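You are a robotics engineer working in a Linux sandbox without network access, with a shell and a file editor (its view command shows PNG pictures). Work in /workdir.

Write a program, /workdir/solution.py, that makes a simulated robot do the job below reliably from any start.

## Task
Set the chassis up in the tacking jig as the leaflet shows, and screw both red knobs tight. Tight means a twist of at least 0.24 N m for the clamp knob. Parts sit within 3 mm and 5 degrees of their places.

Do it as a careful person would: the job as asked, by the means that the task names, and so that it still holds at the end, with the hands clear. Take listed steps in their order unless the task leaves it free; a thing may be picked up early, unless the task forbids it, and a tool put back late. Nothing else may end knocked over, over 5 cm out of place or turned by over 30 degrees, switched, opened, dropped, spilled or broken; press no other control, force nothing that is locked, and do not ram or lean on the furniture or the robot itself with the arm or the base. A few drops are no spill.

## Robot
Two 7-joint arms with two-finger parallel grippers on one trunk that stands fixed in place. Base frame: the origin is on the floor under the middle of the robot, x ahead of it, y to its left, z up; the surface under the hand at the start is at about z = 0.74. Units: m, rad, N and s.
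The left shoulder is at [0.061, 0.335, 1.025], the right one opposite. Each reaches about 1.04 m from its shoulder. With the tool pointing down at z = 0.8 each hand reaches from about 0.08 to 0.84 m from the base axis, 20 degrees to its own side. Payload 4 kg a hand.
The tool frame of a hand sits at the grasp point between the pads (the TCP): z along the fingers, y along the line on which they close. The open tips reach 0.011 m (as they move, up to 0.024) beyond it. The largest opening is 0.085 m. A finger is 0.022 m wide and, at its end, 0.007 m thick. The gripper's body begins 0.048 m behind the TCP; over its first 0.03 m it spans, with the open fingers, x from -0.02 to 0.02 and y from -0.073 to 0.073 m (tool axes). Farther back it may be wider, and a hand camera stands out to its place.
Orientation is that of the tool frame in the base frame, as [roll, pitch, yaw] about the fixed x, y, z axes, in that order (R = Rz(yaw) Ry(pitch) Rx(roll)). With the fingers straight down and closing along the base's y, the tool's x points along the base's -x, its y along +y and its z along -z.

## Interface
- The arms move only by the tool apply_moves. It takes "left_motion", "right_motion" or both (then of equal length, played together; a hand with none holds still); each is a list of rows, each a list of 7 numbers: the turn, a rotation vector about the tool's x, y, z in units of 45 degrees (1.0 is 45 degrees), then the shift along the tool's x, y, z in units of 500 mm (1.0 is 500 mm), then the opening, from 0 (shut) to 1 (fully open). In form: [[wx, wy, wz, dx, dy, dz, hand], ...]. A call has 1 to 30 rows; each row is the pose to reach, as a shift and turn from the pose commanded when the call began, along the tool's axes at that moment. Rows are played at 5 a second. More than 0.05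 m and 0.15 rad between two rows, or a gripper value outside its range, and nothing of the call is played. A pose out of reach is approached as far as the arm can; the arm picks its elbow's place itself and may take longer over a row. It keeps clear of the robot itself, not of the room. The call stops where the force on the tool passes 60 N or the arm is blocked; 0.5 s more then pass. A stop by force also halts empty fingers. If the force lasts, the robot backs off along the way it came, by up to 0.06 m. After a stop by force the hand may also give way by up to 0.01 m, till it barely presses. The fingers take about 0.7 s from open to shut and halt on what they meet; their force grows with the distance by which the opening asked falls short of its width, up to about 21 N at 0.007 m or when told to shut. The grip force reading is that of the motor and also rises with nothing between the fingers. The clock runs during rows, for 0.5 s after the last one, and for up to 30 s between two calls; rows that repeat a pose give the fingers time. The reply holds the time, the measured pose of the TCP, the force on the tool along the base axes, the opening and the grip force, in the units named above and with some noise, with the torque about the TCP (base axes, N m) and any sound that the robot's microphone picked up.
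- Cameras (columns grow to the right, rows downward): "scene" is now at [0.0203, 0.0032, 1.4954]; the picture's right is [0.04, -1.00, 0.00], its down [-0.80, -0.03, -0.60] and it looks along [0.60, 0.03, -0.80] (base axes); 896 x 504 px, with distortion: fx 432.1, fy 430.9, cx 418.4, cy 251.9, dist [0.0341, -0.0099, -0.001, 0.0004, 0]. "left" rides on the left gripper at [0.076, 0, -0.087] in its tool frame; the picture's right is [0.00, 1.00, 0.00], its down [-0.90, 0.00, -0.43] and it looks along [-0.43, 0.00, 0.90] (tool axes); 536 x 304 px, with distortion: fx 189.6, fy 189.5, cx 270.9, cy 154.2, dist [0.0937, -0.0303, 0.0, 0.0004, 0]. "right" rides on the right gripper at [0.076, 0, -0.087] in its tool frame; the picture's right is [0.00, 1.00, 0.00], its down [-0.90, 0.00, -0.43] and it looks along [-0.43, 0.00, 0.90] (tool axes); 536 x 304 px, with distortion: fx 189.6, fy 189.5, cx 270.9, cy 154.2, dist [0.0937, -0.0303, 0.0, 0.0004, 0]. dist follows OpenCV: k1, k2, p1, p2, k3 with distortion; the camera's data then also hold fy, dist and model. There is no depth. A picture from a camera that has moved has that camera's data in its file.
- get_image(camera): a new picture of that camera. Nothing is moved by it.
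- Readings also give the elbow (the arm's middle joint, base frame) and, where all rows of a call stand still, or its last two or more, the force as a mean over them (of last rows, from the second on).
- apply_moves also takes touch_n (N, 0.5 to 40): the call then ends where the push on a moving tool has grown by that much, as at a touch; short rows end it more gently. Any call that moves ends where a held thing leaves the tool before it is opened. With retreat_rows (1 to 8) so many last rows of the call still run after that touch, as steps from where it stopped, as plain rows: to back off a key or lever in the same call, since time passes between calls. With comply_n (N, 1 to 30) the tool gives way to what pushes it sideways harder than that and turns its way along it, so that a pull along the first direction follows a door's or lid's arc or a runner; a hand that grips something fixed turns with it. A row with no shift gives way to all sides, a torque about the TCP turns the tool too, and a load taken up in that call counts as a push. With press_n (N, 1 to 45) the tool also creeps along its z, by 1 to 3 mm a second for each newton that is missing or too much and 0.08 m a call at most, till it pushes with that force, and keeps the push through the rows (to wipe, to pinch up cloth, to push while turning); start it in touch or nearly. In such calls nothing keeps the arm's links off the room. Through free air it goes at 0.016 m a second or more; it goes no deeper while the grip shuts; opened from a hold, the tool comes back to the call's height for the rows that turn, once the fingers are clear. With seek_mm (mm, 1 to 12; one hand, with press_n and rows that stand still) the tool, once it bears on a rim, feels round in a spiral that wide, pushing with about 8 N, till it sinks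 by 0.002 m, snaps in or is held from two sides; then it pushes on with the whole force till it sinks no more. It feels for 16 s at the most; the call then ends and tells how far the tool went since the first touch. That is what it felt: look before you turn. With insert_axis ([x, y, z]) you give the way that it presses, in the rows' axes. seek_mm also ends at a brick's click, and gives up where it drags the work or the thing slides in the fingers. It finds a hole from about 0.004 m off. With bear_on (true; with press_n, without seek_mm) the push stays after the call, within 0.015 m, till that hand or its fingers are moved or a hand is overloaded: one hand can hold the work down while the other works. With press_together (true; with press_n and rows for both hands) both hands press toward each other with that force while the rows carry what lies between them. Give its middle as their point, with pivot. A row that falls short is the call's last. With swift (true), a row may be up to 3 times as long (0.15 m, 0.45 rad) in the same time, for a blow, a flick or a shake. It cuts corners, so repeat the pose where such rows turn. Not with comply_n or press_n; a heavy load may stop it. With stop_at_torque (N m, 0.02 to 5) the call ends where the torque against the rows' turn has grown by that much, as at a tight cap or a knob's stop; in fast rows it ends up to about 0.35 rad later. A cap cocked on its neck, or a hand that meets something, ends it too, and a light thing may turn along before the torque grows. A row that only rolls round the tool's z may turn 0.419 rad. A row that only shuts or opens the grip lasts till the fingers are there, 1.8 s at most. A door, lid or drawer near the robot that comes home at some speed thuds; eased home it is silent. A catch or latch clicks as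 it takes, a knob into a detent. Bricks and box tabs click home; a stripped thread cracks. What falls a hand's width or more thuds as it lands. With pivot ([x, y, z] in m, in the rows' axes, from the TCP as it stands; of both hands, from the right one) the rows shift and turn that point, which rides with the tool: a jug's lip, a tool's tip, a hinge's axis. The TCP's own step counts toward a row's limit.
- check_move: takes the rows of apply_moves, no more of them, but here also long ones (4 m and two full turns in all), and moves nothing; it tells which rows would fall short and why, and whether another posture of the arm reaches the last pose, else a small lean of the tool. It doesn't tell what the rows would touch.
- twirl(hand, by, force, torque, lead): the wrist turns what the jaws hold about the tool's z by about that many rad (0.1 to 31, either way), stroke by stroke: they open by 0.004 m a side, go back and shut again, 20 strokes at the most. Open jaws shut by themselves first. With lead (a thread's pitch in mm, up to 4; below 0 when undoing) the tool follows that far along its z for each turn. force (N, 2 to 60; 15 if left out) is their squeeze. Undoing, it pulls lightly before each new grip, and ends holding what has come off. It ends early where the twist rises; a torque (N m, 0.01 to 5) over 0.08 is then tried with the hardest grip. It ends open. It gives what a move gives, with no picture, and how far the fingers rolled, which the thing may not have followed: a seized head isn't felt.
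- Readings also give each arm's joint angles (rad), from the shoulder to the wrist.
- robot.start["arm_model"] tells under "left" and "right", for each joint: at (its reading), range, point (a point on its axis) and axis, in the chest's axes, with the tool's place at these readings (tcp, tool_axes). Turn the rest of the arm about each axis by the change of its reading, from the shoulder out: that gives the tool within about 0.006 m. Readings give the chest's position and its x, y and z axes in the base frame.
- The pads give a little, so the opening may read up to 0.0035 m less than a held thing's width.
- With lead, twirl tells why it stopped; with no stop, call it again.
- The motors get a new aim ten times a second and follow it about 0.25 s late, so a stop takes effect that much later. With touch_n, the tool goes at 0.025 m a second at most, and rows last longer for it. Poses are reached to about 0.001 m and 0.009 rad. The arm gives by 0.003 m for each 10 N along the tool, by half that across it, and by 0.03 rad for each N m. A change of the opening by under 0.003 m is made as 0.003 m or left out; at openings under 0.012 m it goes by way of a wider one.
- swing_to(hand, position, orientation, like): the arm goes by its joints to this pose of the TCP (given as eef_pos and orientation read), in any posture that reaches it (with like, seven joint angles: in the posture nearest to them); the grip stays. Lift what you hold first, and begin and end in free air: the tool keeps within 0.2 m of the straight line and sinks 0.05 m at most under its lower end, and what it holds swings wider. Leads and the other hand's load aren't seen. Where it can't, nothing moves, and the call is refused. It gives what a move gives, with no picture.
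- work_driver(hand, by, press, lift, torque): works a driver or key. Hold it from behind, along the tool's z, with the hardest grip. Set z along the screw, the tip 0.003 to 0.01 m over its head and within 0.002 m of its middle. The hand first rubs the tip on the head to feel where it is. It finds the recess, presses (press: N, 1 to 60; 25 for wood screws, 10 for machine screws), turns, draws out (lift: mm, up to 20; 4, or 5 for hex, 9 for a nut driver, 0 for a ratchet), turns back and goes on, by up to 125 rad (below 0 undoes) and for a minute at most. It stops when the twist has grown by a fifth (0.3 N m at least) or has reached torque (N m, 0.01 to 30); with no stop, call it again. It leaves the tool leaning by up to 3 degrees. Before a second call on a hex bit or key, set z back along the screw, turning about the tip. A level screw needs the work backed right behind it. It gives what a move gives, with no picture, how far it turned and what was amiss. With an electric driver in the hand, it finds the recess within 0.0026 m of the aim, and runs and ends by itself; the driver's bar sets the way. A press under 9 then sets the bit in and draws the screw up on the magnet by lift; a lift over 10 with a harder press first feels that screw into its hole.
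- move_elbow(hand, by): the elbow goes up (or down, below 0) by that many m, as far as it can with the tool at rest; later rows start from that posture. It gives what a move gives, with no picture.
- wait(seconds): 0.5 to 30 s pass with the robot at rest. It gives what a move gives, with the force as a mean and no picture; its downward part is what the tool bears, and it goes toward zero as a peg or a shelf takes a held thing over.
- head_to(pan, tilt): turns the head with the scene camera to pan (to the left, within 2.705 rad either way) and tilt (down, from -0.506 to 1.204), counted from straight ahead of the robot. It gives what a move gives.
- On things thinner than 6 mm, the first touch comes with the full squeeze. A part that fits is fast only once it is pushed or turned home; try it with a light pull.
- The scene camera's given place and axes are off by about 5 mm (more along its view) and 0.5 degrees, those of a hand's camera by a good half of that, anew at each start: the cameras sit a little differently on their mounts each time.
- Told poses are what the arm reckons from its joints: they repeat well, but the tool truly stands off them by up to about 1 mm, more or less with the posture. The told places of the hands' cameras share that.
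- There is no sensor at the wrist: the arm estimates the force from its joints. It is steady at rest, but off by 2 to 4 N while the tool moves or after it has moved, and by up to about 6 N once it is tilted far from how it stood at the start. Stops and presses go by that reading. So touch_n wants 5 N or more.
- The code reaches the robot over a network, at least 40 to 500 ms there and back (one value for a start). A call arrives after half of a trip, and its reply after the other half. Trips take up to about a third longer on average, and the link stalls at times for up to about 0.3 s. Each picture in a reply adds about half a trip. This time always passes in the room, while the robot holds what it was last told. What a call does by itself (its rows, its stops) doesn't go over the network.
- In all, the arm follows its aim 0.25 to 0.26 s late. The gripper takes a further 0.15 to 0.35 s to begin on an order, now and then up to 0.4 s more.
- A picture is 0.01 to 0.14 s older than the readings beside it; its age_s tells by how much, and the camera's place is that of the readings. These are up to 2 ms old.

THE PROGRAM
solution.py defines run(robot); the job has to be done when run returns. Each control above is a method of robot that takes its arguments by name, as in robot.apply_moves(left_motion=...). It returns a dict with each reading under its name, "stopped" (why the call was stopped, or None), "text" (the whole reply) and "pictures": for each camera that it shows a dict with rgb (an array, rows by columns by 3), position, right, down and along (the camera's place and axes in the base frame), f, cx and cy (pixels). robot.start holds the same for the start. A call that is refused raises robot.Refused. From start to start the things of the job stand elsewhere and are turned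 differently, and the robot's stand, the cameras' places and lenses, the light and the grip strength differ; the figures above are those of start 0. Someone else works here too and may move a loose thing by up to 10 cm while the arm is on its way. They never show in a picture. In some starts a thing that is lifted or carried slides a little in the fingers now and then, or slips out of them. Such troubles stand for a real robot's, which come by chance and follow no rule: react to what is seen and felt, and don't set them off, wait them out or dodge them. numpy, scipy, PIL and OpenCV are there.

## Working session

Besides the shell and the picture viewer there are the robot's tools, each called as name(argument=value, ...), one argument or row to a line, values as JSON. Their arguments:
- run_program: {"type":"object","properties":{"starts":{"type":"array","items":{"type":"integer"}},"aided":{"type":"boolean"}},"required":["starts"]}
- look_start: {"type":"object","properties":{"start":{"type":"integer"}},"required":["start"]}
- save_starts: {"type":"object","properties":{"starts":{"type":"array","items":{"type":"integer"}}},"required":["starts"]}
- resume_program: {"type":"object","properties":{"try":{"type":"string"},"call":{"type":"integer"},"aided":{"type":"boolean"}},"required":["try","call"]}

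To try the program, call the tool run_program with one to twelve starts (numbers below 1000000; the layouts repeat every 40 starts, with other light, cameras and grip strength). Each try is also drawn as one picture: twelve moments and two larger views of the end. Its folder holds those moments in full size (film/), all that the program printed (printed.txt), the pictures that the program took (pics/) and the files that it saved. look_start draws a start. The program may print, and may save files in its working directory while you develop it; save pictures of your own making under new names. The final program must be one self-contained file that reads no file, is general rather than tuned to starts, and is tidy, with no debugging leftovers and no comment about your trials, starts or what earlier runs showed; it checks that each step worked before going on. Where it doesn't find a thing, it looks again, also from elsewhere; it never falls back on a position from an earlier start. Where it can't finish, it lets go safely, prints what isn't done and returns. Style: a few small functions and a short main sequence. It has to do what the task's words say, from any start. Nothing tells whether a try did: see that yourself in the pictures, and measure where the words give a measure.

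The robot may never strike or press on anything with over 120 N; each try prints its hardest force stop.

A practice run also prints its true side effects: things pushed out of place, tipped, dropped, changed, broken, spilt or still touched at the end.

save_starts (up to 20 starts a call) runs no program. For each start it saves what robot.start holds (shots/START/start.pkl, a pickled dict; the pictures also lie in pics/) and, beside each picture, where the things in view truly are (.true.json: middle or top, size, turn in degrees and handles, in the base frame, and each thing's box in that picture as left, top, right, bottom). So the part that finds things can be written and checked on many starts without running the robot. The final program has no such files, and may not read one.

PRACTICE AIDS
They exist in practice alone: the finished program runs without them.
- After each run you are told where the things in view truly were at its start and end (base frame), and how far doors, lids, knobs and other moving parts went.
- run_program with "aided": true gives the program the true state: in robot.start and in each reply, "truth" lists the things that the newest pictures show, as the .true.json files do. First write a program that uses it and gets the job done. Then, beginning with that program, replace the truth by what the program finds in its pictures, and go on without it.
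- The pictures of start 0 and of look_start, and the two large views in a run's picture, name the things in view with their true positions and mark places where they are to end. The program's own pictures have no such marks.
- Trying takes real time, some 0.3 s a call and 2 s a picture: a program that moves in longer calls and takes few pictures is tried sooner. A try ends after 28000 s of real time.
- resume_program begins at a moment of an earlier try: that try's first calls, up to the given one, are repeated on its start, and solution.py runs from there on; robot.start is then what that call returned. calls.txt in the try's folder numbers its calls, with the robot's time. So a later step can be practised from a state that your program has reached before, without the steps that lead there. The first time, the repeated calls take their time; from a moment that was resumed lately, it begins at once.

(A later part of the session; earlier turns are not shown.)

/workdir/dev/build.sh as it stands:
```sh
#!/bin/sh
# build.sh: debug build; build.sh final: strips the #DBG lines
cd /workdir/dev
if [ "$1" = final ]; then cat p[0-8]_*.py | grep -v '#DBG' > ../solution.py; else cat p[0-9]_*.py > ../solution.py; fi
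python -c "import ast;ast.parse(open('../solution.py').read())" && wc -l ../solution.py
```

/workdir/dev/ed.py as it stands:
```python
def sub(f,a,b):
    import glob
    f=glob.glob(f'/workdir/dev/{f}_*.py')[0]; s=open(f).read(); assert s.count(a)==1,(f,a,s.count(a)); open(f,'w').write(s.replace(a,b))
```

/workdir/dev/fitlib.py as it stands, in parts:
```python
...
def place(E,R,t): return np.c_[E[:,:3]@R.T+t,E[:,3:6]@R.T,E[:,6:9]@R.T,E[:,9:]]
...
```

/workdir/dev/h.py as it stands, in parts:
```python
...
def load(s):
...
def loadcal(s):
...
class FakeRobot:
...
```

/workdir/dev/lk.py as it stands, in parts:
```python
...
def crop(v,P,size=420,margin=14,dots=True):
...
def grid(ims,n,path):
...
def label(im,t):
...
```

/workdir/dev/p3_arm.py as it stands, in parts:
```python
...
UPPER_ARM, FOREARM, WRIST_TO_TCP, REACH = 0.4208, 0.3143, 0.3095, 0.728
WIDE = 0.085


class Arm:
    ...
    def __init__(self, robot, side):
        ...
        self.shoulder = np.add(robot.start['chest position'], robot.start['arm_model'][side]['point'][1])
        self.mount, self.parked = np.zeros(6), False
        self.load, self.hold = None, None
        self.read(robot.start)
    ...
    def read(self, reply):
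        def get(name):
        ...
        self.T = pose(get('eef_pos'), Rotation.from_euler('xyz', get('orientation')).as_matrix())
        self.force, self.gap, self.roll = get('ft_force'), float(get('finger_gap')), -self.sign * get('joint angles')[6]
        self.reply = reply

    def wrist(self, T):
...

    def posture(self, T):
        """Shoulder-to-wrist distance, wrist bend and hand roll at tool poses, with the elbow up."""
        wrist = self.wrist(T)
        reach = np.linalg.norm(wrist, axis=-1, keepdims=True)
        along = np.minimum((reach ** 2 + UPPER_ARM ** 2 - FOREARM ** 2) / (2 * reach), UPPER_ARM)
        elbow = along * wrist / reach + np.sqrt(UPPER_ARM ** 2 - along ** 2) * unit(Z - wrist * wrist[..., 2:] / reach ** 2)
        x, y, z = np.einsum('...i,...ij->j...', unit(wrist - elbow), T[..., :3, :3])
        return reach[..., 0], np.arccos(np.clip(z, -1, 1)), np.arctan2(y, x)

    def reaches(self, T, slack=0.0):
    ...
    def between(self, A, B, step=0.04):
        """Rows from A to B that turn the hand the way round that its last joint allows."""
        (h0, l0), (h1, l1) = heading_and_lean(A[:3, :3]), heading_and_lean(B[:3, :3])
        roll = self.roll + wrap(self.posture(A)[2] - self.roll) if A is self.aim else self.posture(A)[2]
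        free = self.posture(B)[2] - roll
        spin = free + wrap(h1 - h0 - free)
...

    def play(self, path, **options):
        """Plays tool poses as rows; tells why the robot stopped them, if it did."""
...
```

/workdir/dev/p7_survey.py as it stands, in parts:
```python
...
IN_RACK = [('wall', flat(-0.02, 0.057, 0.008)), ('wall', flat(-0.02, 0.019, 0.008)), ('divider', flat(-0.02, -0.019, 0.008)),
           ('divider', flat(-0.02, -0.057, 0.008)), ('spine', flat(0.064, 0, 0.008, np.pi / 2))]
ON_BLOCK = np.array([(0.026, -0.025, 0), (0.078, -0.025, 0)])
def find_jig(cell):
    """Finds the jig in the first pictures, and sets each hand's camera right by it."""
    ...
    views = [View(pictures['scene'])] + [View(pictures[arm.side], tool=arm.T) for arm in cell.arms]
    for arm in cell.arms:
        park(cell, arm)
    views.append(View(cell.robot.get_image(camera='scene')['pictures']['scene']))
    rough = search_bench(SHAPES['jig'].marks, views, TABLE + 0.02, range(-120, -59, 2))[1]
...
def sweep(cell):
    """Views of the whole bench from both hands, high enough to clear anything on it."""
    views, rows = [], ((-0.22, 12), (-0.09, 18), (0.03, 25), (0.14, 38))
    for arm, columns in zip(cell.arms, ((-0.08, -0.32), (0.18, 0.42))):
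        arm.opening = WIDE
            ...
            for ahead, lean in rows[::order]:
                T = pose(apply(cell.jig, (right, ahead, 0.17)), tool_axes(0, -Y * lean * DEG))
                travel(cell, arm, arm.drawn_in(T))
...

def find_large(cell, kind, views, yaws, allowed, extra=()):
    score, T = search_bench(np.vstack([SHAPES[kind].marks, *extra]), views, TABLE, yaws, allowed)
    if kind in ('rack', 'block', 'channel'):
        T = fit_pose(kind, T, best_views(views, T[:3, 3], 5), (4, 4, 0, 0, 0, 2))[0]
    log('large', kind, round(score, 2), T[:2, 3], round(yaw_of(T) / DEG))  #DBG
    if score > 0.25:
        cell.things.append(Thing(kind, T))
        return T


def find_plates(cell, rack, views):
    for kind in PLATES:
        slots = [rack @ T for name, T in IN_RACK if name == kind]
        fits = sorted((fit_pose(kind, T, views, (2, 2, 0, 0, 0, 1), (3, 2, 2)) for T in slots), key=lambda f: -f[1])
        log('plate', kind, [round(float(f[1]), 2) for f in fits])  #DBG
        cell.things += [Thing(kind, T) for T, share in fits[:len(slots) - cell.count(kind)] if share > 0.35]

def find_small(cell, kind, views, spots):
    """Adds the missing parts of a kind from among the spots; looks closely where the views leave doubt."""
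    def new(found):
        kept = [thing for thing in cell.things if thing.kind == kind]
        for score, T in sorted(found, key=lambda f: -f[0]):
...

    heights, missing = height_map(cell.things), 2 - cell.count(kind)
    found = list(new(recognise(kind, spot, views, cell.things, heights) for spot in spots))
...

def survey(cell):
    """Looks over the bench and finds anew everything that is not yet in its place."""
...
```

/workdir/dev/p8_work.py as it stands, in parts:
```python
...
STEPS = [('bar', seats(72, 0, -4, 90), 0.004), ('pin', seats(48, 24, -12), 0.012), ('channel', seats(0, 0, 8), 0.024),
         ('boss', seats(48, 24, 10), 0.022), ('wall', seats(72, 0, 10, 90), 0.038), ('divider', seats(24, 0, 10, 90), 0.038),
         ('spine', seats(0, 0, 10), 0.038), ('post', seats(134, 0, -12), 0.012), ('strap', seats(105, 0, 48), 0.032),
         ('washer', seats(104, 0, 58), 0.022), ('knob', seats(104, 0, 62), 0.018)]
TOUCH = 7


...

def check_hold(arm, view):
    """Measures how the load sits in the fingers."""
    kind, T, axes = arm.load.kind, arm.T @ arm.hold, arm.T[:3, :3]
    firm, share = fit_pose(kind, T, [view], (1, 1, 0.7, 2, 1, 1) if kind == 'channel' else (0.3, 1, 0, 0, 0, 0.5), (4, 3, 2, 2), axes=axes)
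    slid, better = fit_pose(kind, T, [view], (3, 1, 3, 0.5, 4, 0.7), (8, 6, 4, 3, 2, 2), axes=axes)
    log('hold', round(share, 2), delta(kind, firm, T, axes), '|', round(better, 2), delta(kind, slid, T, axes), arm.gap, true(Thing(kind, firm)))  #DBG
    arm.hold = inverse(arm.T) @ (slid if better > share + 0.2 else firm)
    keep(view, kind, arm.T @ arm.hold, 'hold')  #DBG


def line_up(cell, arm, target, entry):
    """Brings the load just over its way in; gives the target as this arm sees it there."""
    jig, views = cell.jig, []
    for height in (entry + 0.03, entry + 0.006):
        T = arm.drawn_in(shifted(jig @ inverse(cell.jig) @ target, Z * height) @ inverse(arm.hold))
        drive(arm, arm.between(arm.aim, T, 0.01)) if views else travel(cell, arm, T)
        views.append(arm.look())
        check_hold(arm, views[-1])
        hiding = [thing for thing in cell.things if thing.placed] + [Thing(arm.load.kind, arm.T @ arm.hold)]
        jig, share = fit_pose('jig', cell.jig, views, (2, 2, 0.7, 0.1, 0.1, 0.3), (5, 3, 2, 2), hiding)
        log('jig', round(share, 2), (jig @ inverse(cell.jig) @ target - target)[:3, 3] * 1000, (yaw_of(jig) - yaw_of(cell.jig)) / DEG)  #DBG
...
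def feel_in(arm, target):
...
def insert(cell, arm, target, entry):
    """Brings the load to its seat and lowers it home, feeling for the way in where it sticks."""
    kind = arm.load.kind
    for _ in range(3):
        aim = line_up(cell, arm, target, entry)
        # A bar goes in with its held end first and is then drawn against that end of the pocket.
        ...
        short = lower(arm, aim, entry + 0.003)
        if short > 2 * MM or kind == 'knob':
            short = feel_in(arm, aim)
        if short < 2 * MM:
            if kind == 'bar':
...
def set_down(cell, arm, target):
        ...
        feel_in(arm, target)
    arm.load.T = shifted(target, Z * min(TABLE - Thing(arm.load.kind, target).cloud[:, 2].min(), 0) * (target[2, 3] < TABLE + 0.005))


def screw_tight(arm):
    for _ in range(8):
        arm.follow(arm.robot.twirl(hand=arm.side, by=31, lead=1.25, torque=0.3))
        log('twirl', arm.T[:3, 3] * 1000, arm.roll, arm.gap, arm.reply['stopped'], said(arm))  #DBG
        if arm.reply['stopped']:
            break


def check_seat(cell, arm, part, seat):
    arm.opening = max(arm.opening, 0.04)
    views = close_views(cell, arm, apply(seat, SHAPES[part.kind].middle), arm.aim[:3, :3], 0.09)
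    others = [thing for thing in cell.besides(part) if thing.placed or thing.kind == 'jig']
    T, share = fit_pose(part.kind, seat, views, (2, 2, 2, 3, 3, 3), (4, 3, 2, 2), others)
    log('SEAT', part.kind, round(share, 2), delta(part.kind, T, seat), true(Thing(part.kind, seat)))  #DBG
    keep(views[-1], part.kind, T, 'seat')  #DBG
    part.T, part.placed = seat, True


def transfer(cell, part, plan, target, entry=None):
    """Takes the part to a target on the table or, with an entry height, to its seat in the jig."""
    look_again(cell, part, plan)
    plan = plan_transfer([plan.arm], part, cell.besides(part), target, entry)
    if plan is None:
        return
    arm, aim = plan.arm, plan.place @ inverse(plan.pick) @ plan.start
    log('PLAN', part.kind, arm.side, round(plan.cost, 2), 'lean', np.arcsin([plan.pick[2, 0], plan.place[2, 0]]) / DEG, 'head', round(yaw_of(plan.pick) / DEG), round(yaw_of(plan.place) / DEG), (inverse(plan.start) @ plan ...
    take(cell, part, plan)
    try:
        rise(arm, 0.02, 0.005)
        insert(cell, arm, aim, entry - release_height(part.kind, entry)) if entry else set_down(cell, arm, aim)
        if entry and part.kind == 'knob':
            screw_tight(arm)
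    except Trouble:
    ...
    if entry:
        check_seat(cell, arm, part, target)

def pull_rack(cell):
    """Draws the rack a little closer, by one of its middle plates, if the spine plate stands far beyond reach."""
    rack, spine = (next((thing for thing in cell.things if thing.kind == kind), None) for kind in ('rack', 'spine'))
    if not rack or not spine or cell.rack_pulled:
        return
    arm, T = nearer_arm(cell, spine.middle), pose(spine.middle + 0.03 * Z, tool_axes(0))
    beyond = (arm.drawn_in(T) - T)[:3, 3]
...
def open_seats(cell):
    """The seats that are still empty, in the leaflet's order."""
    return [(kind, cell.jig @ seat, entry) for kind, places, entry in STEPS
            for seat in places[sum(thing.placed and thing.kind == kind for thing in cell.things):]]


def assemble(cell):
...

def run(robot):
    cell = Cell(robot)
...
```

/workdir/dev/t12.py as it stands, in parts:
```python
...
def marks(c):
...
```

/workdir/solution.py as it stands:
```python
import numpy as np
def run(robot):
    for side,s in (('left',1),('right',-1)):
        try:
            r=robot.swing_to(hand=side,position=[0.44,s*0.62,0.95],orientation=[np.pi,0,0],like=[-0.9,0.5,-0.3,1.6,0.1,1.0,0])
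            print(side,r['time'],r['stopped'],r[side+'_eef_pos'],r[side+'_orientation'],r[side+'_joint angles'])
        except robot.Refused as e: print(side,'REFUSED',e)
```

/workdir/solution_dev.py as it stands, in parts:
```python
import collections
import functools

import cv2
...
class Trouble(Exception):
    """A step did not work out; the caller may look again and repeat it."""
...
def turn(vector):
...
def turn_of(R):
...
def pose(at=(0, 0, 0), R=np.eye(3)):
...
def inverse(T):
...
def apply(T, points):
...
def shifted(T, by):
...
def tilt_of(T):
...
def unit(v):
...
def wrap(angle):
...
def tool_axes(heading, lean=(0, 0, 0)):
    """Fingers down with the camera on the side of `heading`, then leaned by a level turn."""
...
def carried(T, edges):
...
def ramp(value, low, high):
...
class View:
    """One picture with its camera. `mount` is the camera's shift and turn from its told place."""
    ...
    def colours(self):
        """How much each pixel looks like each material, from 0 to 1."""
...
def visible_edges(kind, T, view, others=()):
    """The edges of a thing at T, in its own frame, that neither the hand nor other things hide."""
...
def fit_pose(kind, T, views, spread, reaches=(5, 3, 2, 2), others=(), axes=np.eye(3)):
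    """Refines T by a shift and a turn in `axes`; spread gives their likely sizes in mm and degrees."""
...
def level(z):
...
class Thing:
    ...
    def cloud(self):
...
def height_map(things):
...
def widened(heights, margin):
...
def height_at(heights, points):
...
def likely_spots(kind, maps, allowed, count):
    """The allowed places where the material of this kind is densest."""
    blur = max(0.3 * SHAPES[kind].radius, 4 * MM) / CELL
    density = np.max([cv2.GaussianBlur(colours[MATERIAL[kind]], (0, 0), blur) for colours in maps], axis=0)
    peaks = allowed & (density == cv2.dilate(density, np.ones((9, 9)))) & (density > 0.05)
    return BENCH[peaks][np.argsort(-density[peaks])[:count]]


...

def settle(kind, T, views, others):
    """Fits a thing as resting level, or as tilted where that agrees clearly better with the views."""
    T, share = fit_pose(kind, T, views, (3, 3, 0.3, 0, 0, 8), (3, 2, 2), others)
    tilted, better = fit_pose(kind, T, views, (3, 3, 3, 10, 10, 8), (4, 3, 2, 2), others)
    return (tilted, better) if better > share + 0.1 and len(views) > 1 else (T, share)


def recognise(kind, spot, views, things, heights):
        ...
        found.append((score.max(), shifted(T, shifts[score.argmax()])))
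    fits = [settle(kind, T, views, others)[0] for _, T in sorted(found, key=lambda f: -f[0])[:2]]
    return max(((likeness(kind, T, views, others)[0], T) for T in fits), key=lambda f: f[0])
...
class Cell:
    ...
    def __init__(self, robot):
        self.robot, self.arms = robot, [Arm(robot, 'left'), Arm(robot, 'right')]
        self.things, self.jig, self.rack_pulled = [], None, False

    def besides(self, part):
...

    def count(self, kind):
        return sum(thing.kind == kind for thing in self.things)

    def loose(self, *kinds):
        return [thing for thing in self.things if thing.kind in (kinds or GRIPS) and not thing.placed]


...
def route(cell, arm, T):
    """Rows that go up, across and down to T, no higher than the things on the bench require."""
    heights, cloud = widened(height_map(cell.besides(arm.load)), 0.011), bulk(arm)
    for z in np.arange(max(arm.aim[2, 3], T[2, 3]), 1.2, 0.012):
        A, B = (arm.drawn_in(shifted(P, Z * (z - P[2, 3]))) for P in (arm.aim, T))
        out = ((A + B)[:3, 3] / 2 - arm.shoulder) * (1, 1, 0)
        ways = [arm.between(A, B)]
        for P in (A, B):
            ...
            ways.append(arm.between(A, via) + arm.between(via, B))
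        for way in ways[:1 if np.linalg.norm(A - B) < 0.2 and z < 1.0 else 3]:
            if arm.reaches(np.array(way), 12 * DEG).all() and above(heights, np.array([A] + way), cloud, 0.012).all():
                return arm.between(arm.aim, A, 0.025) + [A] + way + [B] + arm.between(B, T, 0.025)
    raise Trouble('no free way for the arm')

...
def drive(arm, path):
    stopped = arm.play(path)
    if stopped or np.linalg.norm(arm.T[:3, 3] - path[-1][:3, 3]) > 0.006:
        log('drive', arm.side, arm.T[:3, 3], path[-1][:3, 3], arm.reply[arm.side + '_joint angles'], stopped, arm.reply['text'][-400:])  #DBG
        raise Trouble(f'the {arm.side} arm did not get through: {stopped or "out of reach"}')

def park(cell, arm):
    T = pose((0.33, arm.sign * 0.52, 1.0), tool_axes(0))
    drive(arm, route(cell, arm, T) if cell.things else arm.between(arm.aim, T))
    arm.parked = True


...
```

```bash
cd /workdir/dev; mkdir -p bak013; cp p?_*.py bak013/; cat > /tmp/e1.py <<'E'
from ed import sub
# ---- arm
sub('p3',"WIDE = 0.085\n","WIDE = 0.085\nEASY_POSTURE = [-1.05, 0.57, -0.63, 1.52, 0.35, 1.17, 0.35]\n")
sub('p3',"""        self.mount, self.parked = np.zeros(6), False
""","""        self.home, self.parked = pose((0.44, self.sign * 0.62, 0.95), tool_axes(0)), False
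        self.mount = np.zeros(6)
""")
sub('p3',"""        self.force, self.gap, self.roll = get('ft_force'), float(get('finger_gap')), -self.sign * get('joint angles')[6]
        self.reply = reply
""","""        self.gap, self.joints = float(get('finger_gap')), get('joint angles')
        self.force, self.reply = get('ft_force'), reply  #DBG
""")
sub('p3','''    def posture(self, T):
        """Shoulder-to-wrist distance, wrist bend and hand roll at tool poses, with the elbow up."""
        wrist = self.wrist(T)
        reach = np.linalg.norm(wrist, axis=-1, keepdims=True)
        along = np.minimum((reach ** 2 + UPPER_ARM ** 2 - FOREARM ** 2) / (2 * reach), UPPER_ARM)
        elbow = along * wrist / reach + np.sqrt(UPPER_ARM ** 2 - along ** 2) * unit(Z - wrist * wrist[..., 2:] / reach ** 2)
        x, y, z = np.einsum('...i,...ij->j...', unit(wrist - elbow), T[..., :3, :3])
        return reach[..., 0], np.arccos(np.clip(z, -1, 1)), np.arctan2(y, x)
''','''    def elbow(self, T):
        wrist = self.wrist(T)
        reach = np.linalg.norm(wrist, axis=-1, keepdims=True)
        along = np.minimum((reach ** 2 + UPPER_ARM ** 2 - FOREARM ** 2) / (2 * reach), UPPER_ARM)
        return along * wrist / reach + np.sqrt(UPPER_ARM ** 2 - along ** 2) * unit(Z - wrist * wrist[..., 2:] / reach ** 2)

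    def posture(self, T):
        """Shoulder-to-wrist distance, wrist bend and hand roll at tool poses, with the elbow up."""
        wrist = self.wrist(T)
        x, y, z = np.einsum('...i,...ij->j...', unit(wrist - self.elbow(T)), T[..., :3, :3])
        return np.linalg.norm(wrist, axis=-1), np.arccos(np.clip(z, -1, 1)), np.arctan2(y, x)

    def elbow_lead(self, T):
        """How far the elbow is out from over the shoulder, where the arm may turn into its mirrored posture."""
        return (self.elbow(T) * unit(self.wrist(T) * (1, 1, 0))).sum(-1)
''')
sub('p3',"""        roll = self.roll + wrap(self.posture(A)[2] - self.roll) if A is self.aim else self.posture(A)[2]
""","""        rolled = -self.sign * self.joints[6] if A is self.aim else 0
        roll = rolled + wrap(self.posture(A)[2] - rolled)
""")
a=open('p3_arm.py').read()
a=a[:a.index("    def play(self")]+'''    def call(self, control, aim, **arguments):
        """Calls a control that is to end at the aim; tells why the robot stopped it, if it did."""
        try:
            reply = getattr(self.robot, control)(**arguments)
        except self.robot.Refused as refusal:
            raise Trouble(f'the robot refused a move: {refusal}') from None
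        self.read(reply)
        shift, twist = self.T[:3, 3] - aim[:3, 3], turn_of(self.T[:3, :3] @ aim[:3, :3].T)
        # The arm ends a little off its aim anyway; only a clear miss means that the commanded pose has changed.
        self.aim = pose(self.T[:3, 3] - shift * (abs(shift) < 0.7 * MM), turn(-twist * (abs(twist) < 0.007)) @ self.T[:3, :3])
        return reply['stopped']

    def play(self, path, **options):
        """Plays tool poses as rows; tells why the robot stopped them, if it did."""
        for poses in np.array_split(path, -(-len(path) // 24)):
            steps = inverse(self.aim) @ poses
            rows = np.c_[turn_of(steps[:, :3, :3]) / (45 * DEG), steps[:, :3, 3] / 0.5, np.full(len(steps), self.opening / WIDE)]
            stopped = self.call('apply_moves', poses[-1], **{f'{self.side}_motion': rows.tolist()}, **options)
            if self.load and self.gap < MM:
                kind, self.load = self.load.kind, None
                raise Trouble(f'the {kind} slipped out of the fingers')
            if stopped:
                return stopped

    def move(self, T, step=0.04, **options):
        return self.play(self.between(self.aim, T, step), **options)

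    def grip(self, opening):
        self.opening = min(opening, WIDE)
        self.play([self.aim])

    def swing_home(self):
        self.call('swing_to', self.home, hand=self.side, position=self.home[:3, 3].tolist(), orientation=[np.pi, 0, 0],
                  like=EASY_POSTURE)

    def look(self):
        reply = self.robot.get_image(camera=self.side)
        self.read(reply)
        return View(reply['pictures'][self.side], self.mount, self.T, self.gap)
'''
open('p3_arm.py','w').write(a)
# ---- finding
sub('p4','''    density = np.max([cv2.GaussianBlur(colours[MATERIAL[kind]], (0, 0), blur) for colours in maps], axis=0)
    peaks = allowed & (density == cv2.dilate(density, np.ones((9, 9)))) & (density > 0.05)
    return BENCH[peaks][np.argsort(-density[peaks])[:count]]
''','''    near_by, around = (np.array([cv2.GaussianBlur(colours[MATERIAL[kind]], (0, 0), b) for colours in maps]) for b in (blur, 4 * blur))
    spots = []
    for density in (near_by.max(0), (near_by - 0.8 * around).max(0)):
        peaks = allowed & (density == cv2.dilate(density, np.ones((9, 9)))) & (density > 0.04)
        spots += [spot for spot in BENCH[peaks][np.argsort(-density[peaks])[:count]]
                  if all(np.linalg.norm(spot - other) > 0.007 for other in spots)]
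    return spots
''')
sub('p4','"""The allowed places where the material of this kind is densest."""','"""The allowed places where the material of this kind is densest, or stands out most from what is around."""')
sub('p4','''    return (tilted, better) if better > share + 0.1 and len(views) > 1 else (T, share)
''','''    return tilted if better > share + 0.1 and len(views) > 1 and apart(kind, T, tilted) > 2.5 * MM else T
''')
sub('p4','''def settle(kind, T, views, others):
    """Fits a thing as resting level, or as tilted where that agrees clearly better with the views."""
''','''def apart(kind, A, B):
    """The farthest that any point of a thing moves between two poses."""
    return np.linalg.norm(apply(A, SHAPES[kind].cloud) - apply(B, SHAPES[kind].cloud), axis=1).max()


def settle(kind, T, views, others):
    """Fits a thing as resting level, or as clearly tilted where that agrees better with the views."""
''')
sub('p4',"settle(kind, T, views, others)[0] for","settle(kind, T, views, others) for")
# ---- moving
sub('p6',"        self.things, self.jig, self.rack_pulled = [], None, False\n","        self.things, self.jig, self.sweeps, self.rack_pulled = [], None, 0, False\n")
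sub('p6','''    heights, cloud = widened(height_map(cell.besides(arm.load)), 0.011), bulk(arm)
    for z in''','''    heights, cloud = widened(height_map(cell.besides(arm.load)), 0.011), bulk(arm)
    far = np.linalg.norm((T - arm.aim)[:2, 3]) > 0.15
    if far:
        heights = np.maximum(heights, TABLE + 0.065)
    for z in''')
sub('p6','''        for way in ways[:1 if np.linalg.norm(A - B) < 0.2 and z < 1.0 else 3]:
            if arm.reaches(np.array(way), 12 * DEG).all() and above(heights, np.array([A] + way), cloud, 0.012).all():
                return arm.between(arm.aim, A, 0.025) + [A] + way + [B] + arm.between(B, T, 0.025)
''','''        lead = min(0.13, arm.elbow_lead(A), arm.elbow_lead(B)) - 0.015
        for way in ways[:1 if np.linalg.norm(A - B) < 0.2 and z < 1.0 else 3]:
            poses = np.array([A] + way)
            if (arm.reaches(poses[1:], 12 * DEG).all() and arm.elbow_lead(poses).min() > lead and
                    above(heights, poses, cloud, 0.012).all()):
                return arm.between(arm.aim, A, 0.025) + [A] + way + [B] + arm.between(B, T, 0.025)
''')
sub('p6','''    stopped = arm.play(path)
    if stopped or np.linalg.norm(arm.T[:3, 3] - path[-1][:3, 3]) > 0.006:
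        log('drive', arm.side, arm.T[:3, 3], path[-1][:3, 3], arm.reply[arm.side + '_joint angles'], stopped, arm.reply['text'][-400:])  #DBG
        raise''','''    """Plays a path, lets the arm settle, and makes sure that it has arrived."""
    def miss():
        return np.linalg.norm((arm.T - path[-1])[:3, 3])

    stopped = arm.play(path + path[-1:] * 2)
    if not stopped and miss() > 0.002:
        log('redrive', arm.side, (arm.T - path[-1])[:3, 3] * 1000, arm.joints)  #DBG
        stopped = arm.move(path[-1], 0.01)
    if stopped or miss() > 0.006:
        log('drive', arm.side, arm.T[:3, 3] * 1000, path[-1][:3, 3] * 1000, arm.joints, stopped, said(arm))  #DBG
        raise''')
sub('p6','''    T = pose((0.33, arm.sign * 0.52, 1.0), tool_axes(0))
    drive(arm, route(cell, arm, T) if cell.things else arm.between(arm.aim, T))
    arm.parked = True
''','''    """Takes an arm to the side, and back into an easy posture if it has drifted out of it."""
    stopped = arm.play(route(cell, arm, arm.home))
    if stopped:
        raise Trouble(f'the {arm.side} arm did not get to the side: {stopped}')
    if abs(arm.joints - EASY_POSTURE).max() > 0.7:
        log('swing', arm.side, arm.joints)  #DBG
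        arm.swing_home()
    arm.parked = True
''')
# ---- survey
sub('p7','''    for arm in cell.arms:
        park(cell, arm)
    views.append''','''    for arm in cell.arms:
        park(cell, arm) if arm.T[2, 3] < arm.home[2, 3] else arm.swing_home()
    views.append''')
sub('p7','''    """Views of the whole bench from both hands, high enough to clear anything on it."""
    views, rows = [], ((-0.22, 12), (-0.09, 18), (0.03, 25), (0.14, 38))
''','''    """Views of the whole bench from both hands, high enough to clear anything on it, and each time from other places."""
    views, rows = [], ((-0.22, 12), (-0.09, 18), (0.03, 25), (0.14, 38))
    shift = np.array([(0, 0, 0), (0.06, -0.05, 0), (-0.06, -0.02, 0)][cell.sweeps % 3])
    cell.sweeps += 1
''')
sub('p7',"apply(cell.jig, (right, ahead, 0.17))","apply(cell.jig, shift + (right, ahead, 0.17))")
a=open('p7_survey.py').read()
a=a[:a.index("def survey(cell):")]+'''def find_missing(cell, views):
    """Adds what the views show of the things that are not yet known."""
    right, ahead, _ = np.moveaxis(apply(inverse(cell.jig), level(TABLE)), -1, 0)
    bench = (abs(right - 0.03) < 0.62) & (-0.37 < ahead) & (ahead < 0.41)

    def bare(things, margin):
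        return bench & (height_at(widened(height_map(things), margin), BENCH) < TABLE + MM)

    blue = cv2.GaussianBlur(colour_maps(views, TABLE + 0.04)['blue'], (0, 0), 12)
    plates = [carried(T, SHAPES[kind].marks[::3]) for kind, T in IN_RACK]
    find_large(cell, 'leaflet', views, range(-110, -69, 2), bench & (0.12 < ahead) & (ahead < 0.3))
    find_large(cell, 'bin', views, range(-120, -59, 3), bench * ramp(blue, 0.2, 0.8))
    find_large(cell, 'rack', views, range(0, 360, 3), bare(cell.things, 0.03), plates)
    find_large(cell, 'block', views, range(0, 360, 3), bare(cell.things, 0.03))
    find_large(cell, 'channel', views, range(0, 180, 3), bare(cell.things, 0.03))
    for rack in cell.every('rack'):
        find_plates(cell, rack.T, best_views(views, rack.middle, 4))
    screens = cell.every('leaflet', 'bin')
    maps = [colour_maps(views, TABLE + z, screens) for z in (0.01, 0.028, 0.05)]
    for kind in MATERIAL:
        if len(cell.every(kind)) < 2:
            spots = likely_spots(kind, maps, bare(screens, 0.006), 10 if MATERIAL[kind] == 'steel' else 5)
            spots += [spot for block in cell.every('block') if kind == 'washer' for spot in apply(block.T, ON_BLOCK)[:, :2]]
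            find_small(cell, kind, views, spots)


def survey(cell):
    """Looks over the bench and finds anew everything that is not yet in its place."""
    views = sweep(cell)
    cell.things = [thing for thing in cell.things if thing.placed or thing.kind == 'jig']
    find_missing(cell, views)
    if len(cell.every(*GRIPS)) < sum(len(places) for _, places, _ in STEPS):
        find_missing(cell, views + sweep(cell))
'''
open('p7_survey.py','w').write(a)
sub('p7','''def find_large(cell, kind, views, yaws, allowed, extra=()):
''','''def find_large(cell, kind, views, yaws, allowed, extra=()):
    if cell.every(kind):
        return
''')
sub('p7','''        cell.things.append(Thing(kind, T))
        return T
''','''        cell.things.append(Thing(kind, T))
''')
sub('p7','''        slots = [rack @ T for name, T in IN_RACK if name == kind]
''','''        cell.things = [thing for thing in cell.things if thing not in cell.loose(kind)]
        slots = [rack @ T for name, T in IN_RACK if name == kind]
''')
sub('p7',"len(slots) - cell.count(kind)]","len(slots) - len(cell.every(kind))]")
sub('p7',"kept = [thing for thing in cell.things if thing.kind == kind]","kept = cell.every(kind)")
sub('p7',"2 - cell.count(kind)","2 - len(cell.every(kind))")
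sub('p6','''    def count(self, kind):
        return sum(thing.kind == kind for thing in self.things)

    def loose(self, *kinds):
        return [thing for thing in self.things if thing.kind in (kinds or GRIPS) and not thing.placed]
''','''    def every(self, *kinds):
        return [thing for thing in self.things if thing.kind in kinds]

    def loose(self, *kinds):
        return [thing for thing in self.every(*kinds or GRIPS) if not thing.placed]
''')
# ---- work
sub('p8',"TOUCH = 7\n","TOUCH, PITCH, TORQUE = 7, 1.25, 0.33\n")
a=open('p8_work.py').read()
i,j=a.index("def check_hold("),a.index("def line_up(")
a=a[:i]+'''def check_hold(arm, view):
    """Measures how the load sits in the fingers: about as it was gripped, or slid."""
    kind, axes = arm.load.kind, arm.T[:3, :3]

    def best(changes, spread, reaches):
        fits = [fit_pose(kind, arm.T @ change @ arm.hold, [view], spread, reaches, axes=axes) for change in changes]
        return max(fits, key=lambda found: found[1])

    if kind == 'channel':
        firm, share = best([pose(R=turn(droop * DEG * X)) for droop in (0, -1, 1, -2, 2)], (0.7, 0.7, 0.7, 0.7, 0.7, 0.5), (3, 2, 2))
    else:
        firm, share = best([pose(y * MM * Y) for y in (0, -0.7, 0.7)], (0.3, 0.7, 0, 0, 0, 0.5), (3, 2, 2))
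    slides = [pose(-drop * MM * axes[2], turn(pitch * DEG * Y)) for drop in (0, 5) for pitch in (0, -7, 7)]
    slid, better = best(slides if share < 0.75 else slides[:1], (3, 0.7, 3, 0.5, 4, 0.7), (8, 6, 4, 3, 2, 2))
    log('hold', round(share, 2), delta(kind, firm, arm.T @ arm.hold, axes), '|', round(better, 2), delta(kind, slid, arm.T @ arm.hold, axes), arm.gap, true(Thing(kind, slid if better > share + 0.2 else firm)), 'SLID' * int(better > share + 0.2))  #DBG
    arm.hold = inverse(arm.T) @ (slid if better > share + 0.2 else firm)
    keep(view, kind, arm.T @ arm.hold, 'hold')  #DBG


'''+a[j:]
open('p8_work.py','w').write(a)
sub('p8',"""    kind = arm.load.kind
    for _ in range(3):""","""    kind = arm.load.kind
    home = -4 * MM if kind == 'knob' else min(entry / 2, 4.5 * MM)
    for _ in range(3):""")
sub('p8',"""        if short > 2 * MM or kind == 'knob':
            short = feel_in(arm, aim)
        if short < 2 * MM:""","""        if short > min(home, 2 * MM):
            short = feel_in(arm, aim)
        if short < home:""")
a=open('p8_work.py').read()
i,j=a.index("def screw_tight("),a.index("def transfer(")
a=a[:i]+'''def screw_tight(arm):
    """Turns the knob in the fingers down its stud until the twist has risen to the torque."""
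    arm.load = None
    for _ in range(5):
        stopped = arm.call('twirl', arm.aim, hand=arm.side, by=31, lead=PITCH, torque=TORQUE)
        log('twirl', arm.T[:3, 3] * 1000, arm.joints[6], arm.gap, stopped, said(arm))  #DBG
        if stopped and 'torque asked' in stopped:
            return
    raise Trouble('the knob does not get tight')


def check_seat(cell, arm, part):
    """Looks whether a part that has been let go is in its seat; if not, it counts as loose again."""
    kind, seat = part.kind, part.T
    others = [thing for thing in cell.besides(part) if thing.placed or thing.kind == 'jig']
    enough = 0.62 if kind in PLATES else 0.5
    arm.opening = max(arm.opening, 0.04)
    for axes in (arm.aim[:3, :3], turn(50 * DEG * arm.sign * Z) @ facing_axes(arm, part.middle)):
        views = close_views(cell, arm, part.middle, axes, 0.09)
        firm, share = fit_pose(kind, seat, views, (0.7, 0.7, 0.5, 0.5, 0.5, 0.5), (3, 2, 2), others)
        free, better = fit_pose(kind, seat, views, (3, 3, 3, 4, 4, 4), (6, 4, 3, 2, 2), others)
        log('SEAT', kind, round(share, 2), delta(kind, firm, seat), '|', round(better, 2), delta(kind, free, seat), true(part))  #DBG
        keep(views[-1], kind, free, 'seat')  #DBG
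        if share > max(enough, better - 0.2) and np.linalg.norm((firm - seat)[:3, 3]) < 3 * MM:
            return
    part.T, part.placed = free, False
    log('UNSEATED', kind)  #DBG
    if better < enough:
        raise Trouble(f'the {kind} is not in its seat')


'''+a[j:]
open('p8_work.py','w').write(a)
sub('p8','''            screw_tight(arm)
    except Trouble:''','''            screw_tight(arm)
        part.T, part.placed = target, bool(entry)
    except Trouble:''')
sub('p8',"        check_seat(cell, arm, part, target)","        check_seat(cell, arm, part)")
sub('p8',"""    arm.load.T = shifted(target, Z * min(TABLE - Thing(arm.load.kind, target).cloud[:, 2].min(), 0) * (target[2, 3] < TABLE + 0.005))
""","")
sub('p8',"""    rack, spine = (next((thing for thing in cell.things if thing.kind == kind), None) for kind in ('rack', 'spine'))
    if not rack or not spine or cell.rack_pulled:
        return
""","""    if cell.rack_pulled or not cell.every('rack') or not cell.loose('spine'):
        return
    rack, spine = cell.every('rack')[0], cell.loose('spine')[0]
""")
a=open('p8_work.py').read()
a=a[:a.index("def run(robot):")]+'''def work(cell):
    """Assembles the parts; after a trouble it looks over the bench again, for as long as that gets it further."""
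    to_do = []
    while not to_do or (to_do[-1] and to_do.count(to_do[-1]) < 5):
        try:
            if cell.jig is None:
                find_jig(cell)
            survey(cell)
            assemble(cell)
        except Trouble as trouble:
            print(f'Looking again: {trouble}')
            log('TROUBLE', trouble, cell.arms[0].reply['time'], cell.arms[1].reply['time'])  #DBG
        except Exception:  #DBG
            log('CRASH', traceback.format_exc()); print('CRASH'); break  #DBG
        to_do.append(len(open_seats(cell)))


def run(robot):
    cell = Cell(robot)
    start_log(cell)  #DBG
    work(cell)
    for arm in cell.arms:
        with contextlib.suppress(Trouble):
            park(cell, arm)
    left = [kind for kind, _, _ in open_seats(cell)]
    print(f'Not in place: {", ".join(left)}' if left else 'The chassis is set up and both knobs are tight.')
    end_log(cell)  #DBG
'''
open('p8_work.py','w').write(a)
sub('p8',"""    return [(kind, cell.jig @ seat, entry) for kind, places, entry in STEPS
            for seat in places[sum(thing.placed and thing.kind == kind for thing in cell.things):]]
""","""    jig = np.eye(4) if cell.jig is None else cell.jig
    return [(kind, jig @ seat, entry) for kind, places, entry in STEPS
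            for seat in places[sum(thing.placed for thing in cell.every(kind)):]]
""")
sub('p0',"import collections\n","import collections\nimport contextlib\n")
E
python /tmp/e1.py && grep -n "arm.reply\|\.roll\|follow\|\.force\|\.count(" p[0-8]_*.py | grep -v '#DBG'; ./build.sh
```

```text
1401 ../solution.pyTraceback (most recent call last):
  File "/tmp/e1.py", line 1, in <module>
    from ed import sub
ModuleNotFoundError: No module named 'ed'
```

```bash
cd /workdir/dev; PYTHONPATH=. python /tmp/e1.py && grep -n "arm.reply\|\.roll\|follow\|\.force\|\.count(" p[0-8]_*.py | grep -v '#DBG'; ./build.sh; sed -n '/^def transfer/,/^def pull_rack/p' p8_work.py
```

```text
p8_work.py:334:    while not to_do or (to_do[-1] and to_do.count(to_do[-1]) < 5):
1491 ../solution.py
def transfer(cell, part, plan, target, entry=None):
    """Takes the part to a target on the table or, with an entry height, to its seat in the jig."""
    look_again(cell, part, plan)
    plan = plan_transfer([plan.arm], part, cell.besides(part), target, entry)
    if plan is None:
        return
    arm, aim = plan.arm, plan.place @ inverse(plan.pick) @ plan.start
    log('PLAN', part.kind, arm.side, round(plan.cost, 2), 'lean', np.arcsin([plan.pick[2, 0], plan.place[2, 0]]) / DEG, 'head', round(yaw_of(plan.pick) / DEG), round(yaw_of(plan.place) / DEG), (inverse(plan.start) @ plan.pick)[:3, 3] * 1000, 'swing', round(np.linalg.norm(turn_of(plan.start[:3, :3].T @ part.T[:3, :3])) / DEG), 'from', part.middle, 'to', target[:3, 3], 'seat' if entry else 'stop', arm.reply['time'])  #DBG
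    take(cell, part, plan)
    try:
        rise(arm, 0.02, 0.005)
        insert(cell, arm, aim, entry - release_height(part.kind, entry)) if entry else set_down(cell, arm, aim)
        if entry and part.kind == 'knob':
            screw_tight(arm)
        part.T, part.placed = target, bool(entry)
    except Trouble:
        if arm.load:
            set_down(cell, arm, plan.start)
        raise
    finally:
        let_go(arm, plan.opening)
    if entry:
        check_seat(cell, arm, part)


def pull_rack(cell):
```

```bash
cd /workdir/dev; cat > /tmp/e2.py <<'E'
from ed import sub
sub('p7',"park(cell, arm) if arm.T[2, 3] < arm.home[2, 3] else arm.swing_home()","park(cell, arm)")
sub('p8',"""    work(cell)
    for arm""","""    for arm in cell.arms:
        with contextlib.suppress(Trouble):
            arm.swing_home()
    work(cell)
    for arm""")
sub('p8',"        keep(views[-1], kind, free, 'seat')  #DBG","        views and keep(views[-1], kind, free, 'seat')  #DBG")
sub('p8',"    keep(views[-1], part.kind, T, 'again')  #DBG","    views and keep(views[-1], part.kind, T, 'again')  #DBG")
E
PYTHONPATH=. python /tmp/e2.py; ./build.sh; cat > t4b.py <<'E'
from lk import *
import h
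h.log=lambda *a:None
for s in [int(a) for a in sys.argv[1:]]:
    V,truth,out=loadcal(s); cell=Cell(FakeRobot(s)); cell.jig=pickle.load(open(f'/tmp/things{s}.pkl','rb'))[0][1]; cell.things=[Thing('jig',cell.jig)]
    h.sweep=lambda cell:[v for v in V if v.tag=='survey']
    h.close_views=lambda cell,arm,p,R,d=0:[v for v in V if v.tag in('survey','cal')]
    t0=time.time(); survey(cell); pickle.dump([(t.kind,t.T) for t in cell.things],open(f'/tmp/things{s}.pkl','wb'))
    print(s,len(cell.things),round(time.time()-t0),[f"{t['kind']} {t['centre']}" for t in truth if t['kind'] in GRIPS and min([np.linalg.norm(u.middle-t['centre']) for u in cell.things if u.kind==t['kind']]+[1])>0.005],flush=True)
E
(python t4b.py 0 5 7 9 10 15 38 > /tmp/a.txt 2>&1 & python t4b.py 18 22 24 25 26 39 > /tmp/b.txt 2>&1; wait; cat /tmp/a.txt /tmp/b.txt)
```

```text
1494 ../solution.py
0 25 47 []
5 25 49 []
7 25 49 []
9 25 55 ['post [0.729, -0.09, 0.775]']
10 25 49 []
15 25 44 []
38 25 46 []
18 25 50 []
22 24 43 []
24 25 54 ['post [0.799, -0.184, 0.775]']
25 25 45 []
26 25 46 []
39 25 48 []
```

```bash
cd /workdir/dev; sed -e 's/h.log=lambda \*a:None/h.log=lambda *a:print(*a) if "post" in a or "large" in a else None/' t4b.py > t4c.py; (python t4c.py 9 22 > /tmp/a.txt 2>&1 & python t4c.py 24 > /tmp/b.txt 2>&1; wait; cat /tmp/a.txt /tmp/b.txt)
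```

```text
Traceback (most recent call last):
  File "/workdir/dev/t4c.py", line 8, in <module>
    t0=time.time(); survey(cell); pickle.dump([(t.kind,t.T) for t in cell.things],open(f'/tmp/things{s}.pkl','wb'))
                    ~~~~~~^^^^^^
  File "/workdir/solution_dev.py", line 1104, in survey
    find_missing(cell, views)
    ~~~~~~~~~~~~^^^^^^^^^^^^^
  File "/workdir/solution_dev.py", line 1084, in find_missing
    find_large(cell, 'leaflet', views, range(-110, -69, 2), bench & (0.12 < ahead) & (ahead < 0.3))
    ~~~~~~~~~~^^^^^^^^^^^^^^^^^^^^^^^^^^^^^^^^^^^^^^^^^^^^^^^^^^^^^^^^^^^^^^^^^^^^^^^^^^^^^^^^^^^^^
  File "/workdir/solution_dev.py", line 1033, in find_large
    log('large', kind, round(score, 2), T[:2, 3], round(yaw_of(T) / DEG))  #DBG
    ~~~^^^^^^^^^^^^^^^^^^^^^^^^^^^^^^^^^^^^^^^^^^^^^^^^^^^^^^^^^^^^^^^^^^
  File "/workdir/dev/t4c.py", line 3, in <lambda>
    h.log=lambda *a:print(*a) if "post" in a or "large" in a else None
                                 ^^^^^^^^^^^
ValueError: The truth value of an array with more than one element is ambiguous. Use a.any() or a.all()
Traceback (most recent call last):
  File "/workdir/dev/t4c.py", line 8, in <module>
    t0=time.time(); survey(cell); pickle.dump([(t.kind,t.T) for t in cell.things],open(f'/tmp/things{s}.pkl','wb'))
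                    ~~~~~~^^^^^^
  File "/workdir/solution_dev.py", line 1104, in survey
    find_missing(cell, views)
    ~~~~~~~~~~~~^^^^^^^^^^^^^
  File "/workdir/solution_dev.py", line 1084, in find_missing
    find_large(cell, 'leaflet', views, range(-110, -69, 2), bench & (0.12 < ahead) & (ahead < 0.3))
    ~~~~~~~~~~^^^^^^^^^^^^^^^^^^^^^^^^^^^^^^^^^^^^^^^^^^^^^^^^^^^^^^^^^^^^^^^^^^^^^^^^^^^^^^^^^^^^^
  File "/workdir/solution_dev.py", line 1033, in find_large
    log('large', kind, round(score, 2), T[:2, 3], round(yaw_of(T) / DEG))  #DBG
    ~~~^^^^^^^^^^^^^^^^^^^^^^^^^^^^^^^^^^^^^^^^^^^^^^^^^^^^^^^^^^^^^^^^^^
  File "/workdir/dev/t4c.py", line 3, in <lambda>
    h.log=lambda *a:print(*a) if "post" in a or "large" in a else None
                                 ^^^^^^^^^^^
ValueError: The truth value of an array with more than one element is ambiguous. Use a.any() or a.all()
```

```bash
cd /workdir/dev; sed -e 's/h.log=lambda \*a:None/h.log=lambda *a:print(*a) if a[1]=="post" or a[0]=="large" else None/' t4b.py > t4c.py; (python t4c.py 9 22 > /tmp/a.txt 2>&1 & python t4c.py 24 > /tmp/b.txt 2>&1; wait; cat /tmp/a.txt /tmp/b.txt)
```

```text
large leaflet 0.56 [0.827 0.066] -90
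large bin 0.68 [ 0.92  -0.468] -93
large rack 0.59 [0.681 0.439] -33
large block 0.68 [ 0.717 -0.21 ] -86
large channel 0.62 [0.374 0.107] 47
small post 0.75 [0.782 0.154 0.774] 0; 0.60 [0.662 0.247 0.749] 90; 0.55 [ 0.729 -0.091  0.774] 0;
  close post 0.75 [0.782 0.154 0.774] 0; 0.57 [0.661 0.247 0.747] 91; 0.55 [ 0.729 -0.091  0.774] 0;
9 25 58 ['post [0.729, -0.09, 0.775]']
large leaflet 0.53 [0.935 0.078] -90
large bin 0.24 [ 0.986 -0.468] -93
large rack 0.62 [0.763 0.449] 1
large block 0.71 [ 0.794 -0.183] -78
large channel 0.65 [0.494 0.315] 178
small post 0.74 [0.813 0.059 0.774] 0; 0.67 [ 0.775 -0.345  0.774] 0; 0.43 [ 0.942 -0.469  0.749] 90;
22 24 45 []
large leaflet 0.51 [ 0.866 -0.051] -84
large bin 0.31 [ 0.95  -0.564] -96
large rack 0.61 [0.776 0.338] -3
large block 0.69 [ 0.749 -0.326] -98
large channel 0.6 [0.415 0.071] 23
small post 0.83 [ 1.017 -0.308  0.774] 0; 0.78 [ 1.045 -0.301  0.748] 86; 0.77 [ 0.799 -0.184  0.774] 0;
  close post 0.83 [ 1.017 -0.308  0.774] 0; 0.78 [ 1.045 -0.301  0.748] 86; 0.77 [ 0.799 -0.184  0.774] 0; 0.38 [ 0.97  -0.48   0.749] 90; 0.33 [ 0.945 -0.479  0.749] 90;
24 25 59 ['post [0.799, -0.184, 0.775]']
```

```bash
cd /workdir/dev; cat > t9.py <<'E'
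from lk import *
ims=[]
for s in (9,24,25):
    V,truth,out=loadcal(s); V=[v for v in V if v.tag=='survey']
    for k,T in pickle.load(open(f'/tmp/things{s}.pkl','rb')):
        if k=='post' and tilt_of(T)>1:
            for v in best_views(V,Thing(k,T).middle,4): ims.append(label(crop(v,apply(T,visible_edges(k,T,v)[:,:3]),380,margin=22),str(s)))
grid(ims,4,'/workdir/v/a.png')
E
python t9.py
```

```text
(no output)
```

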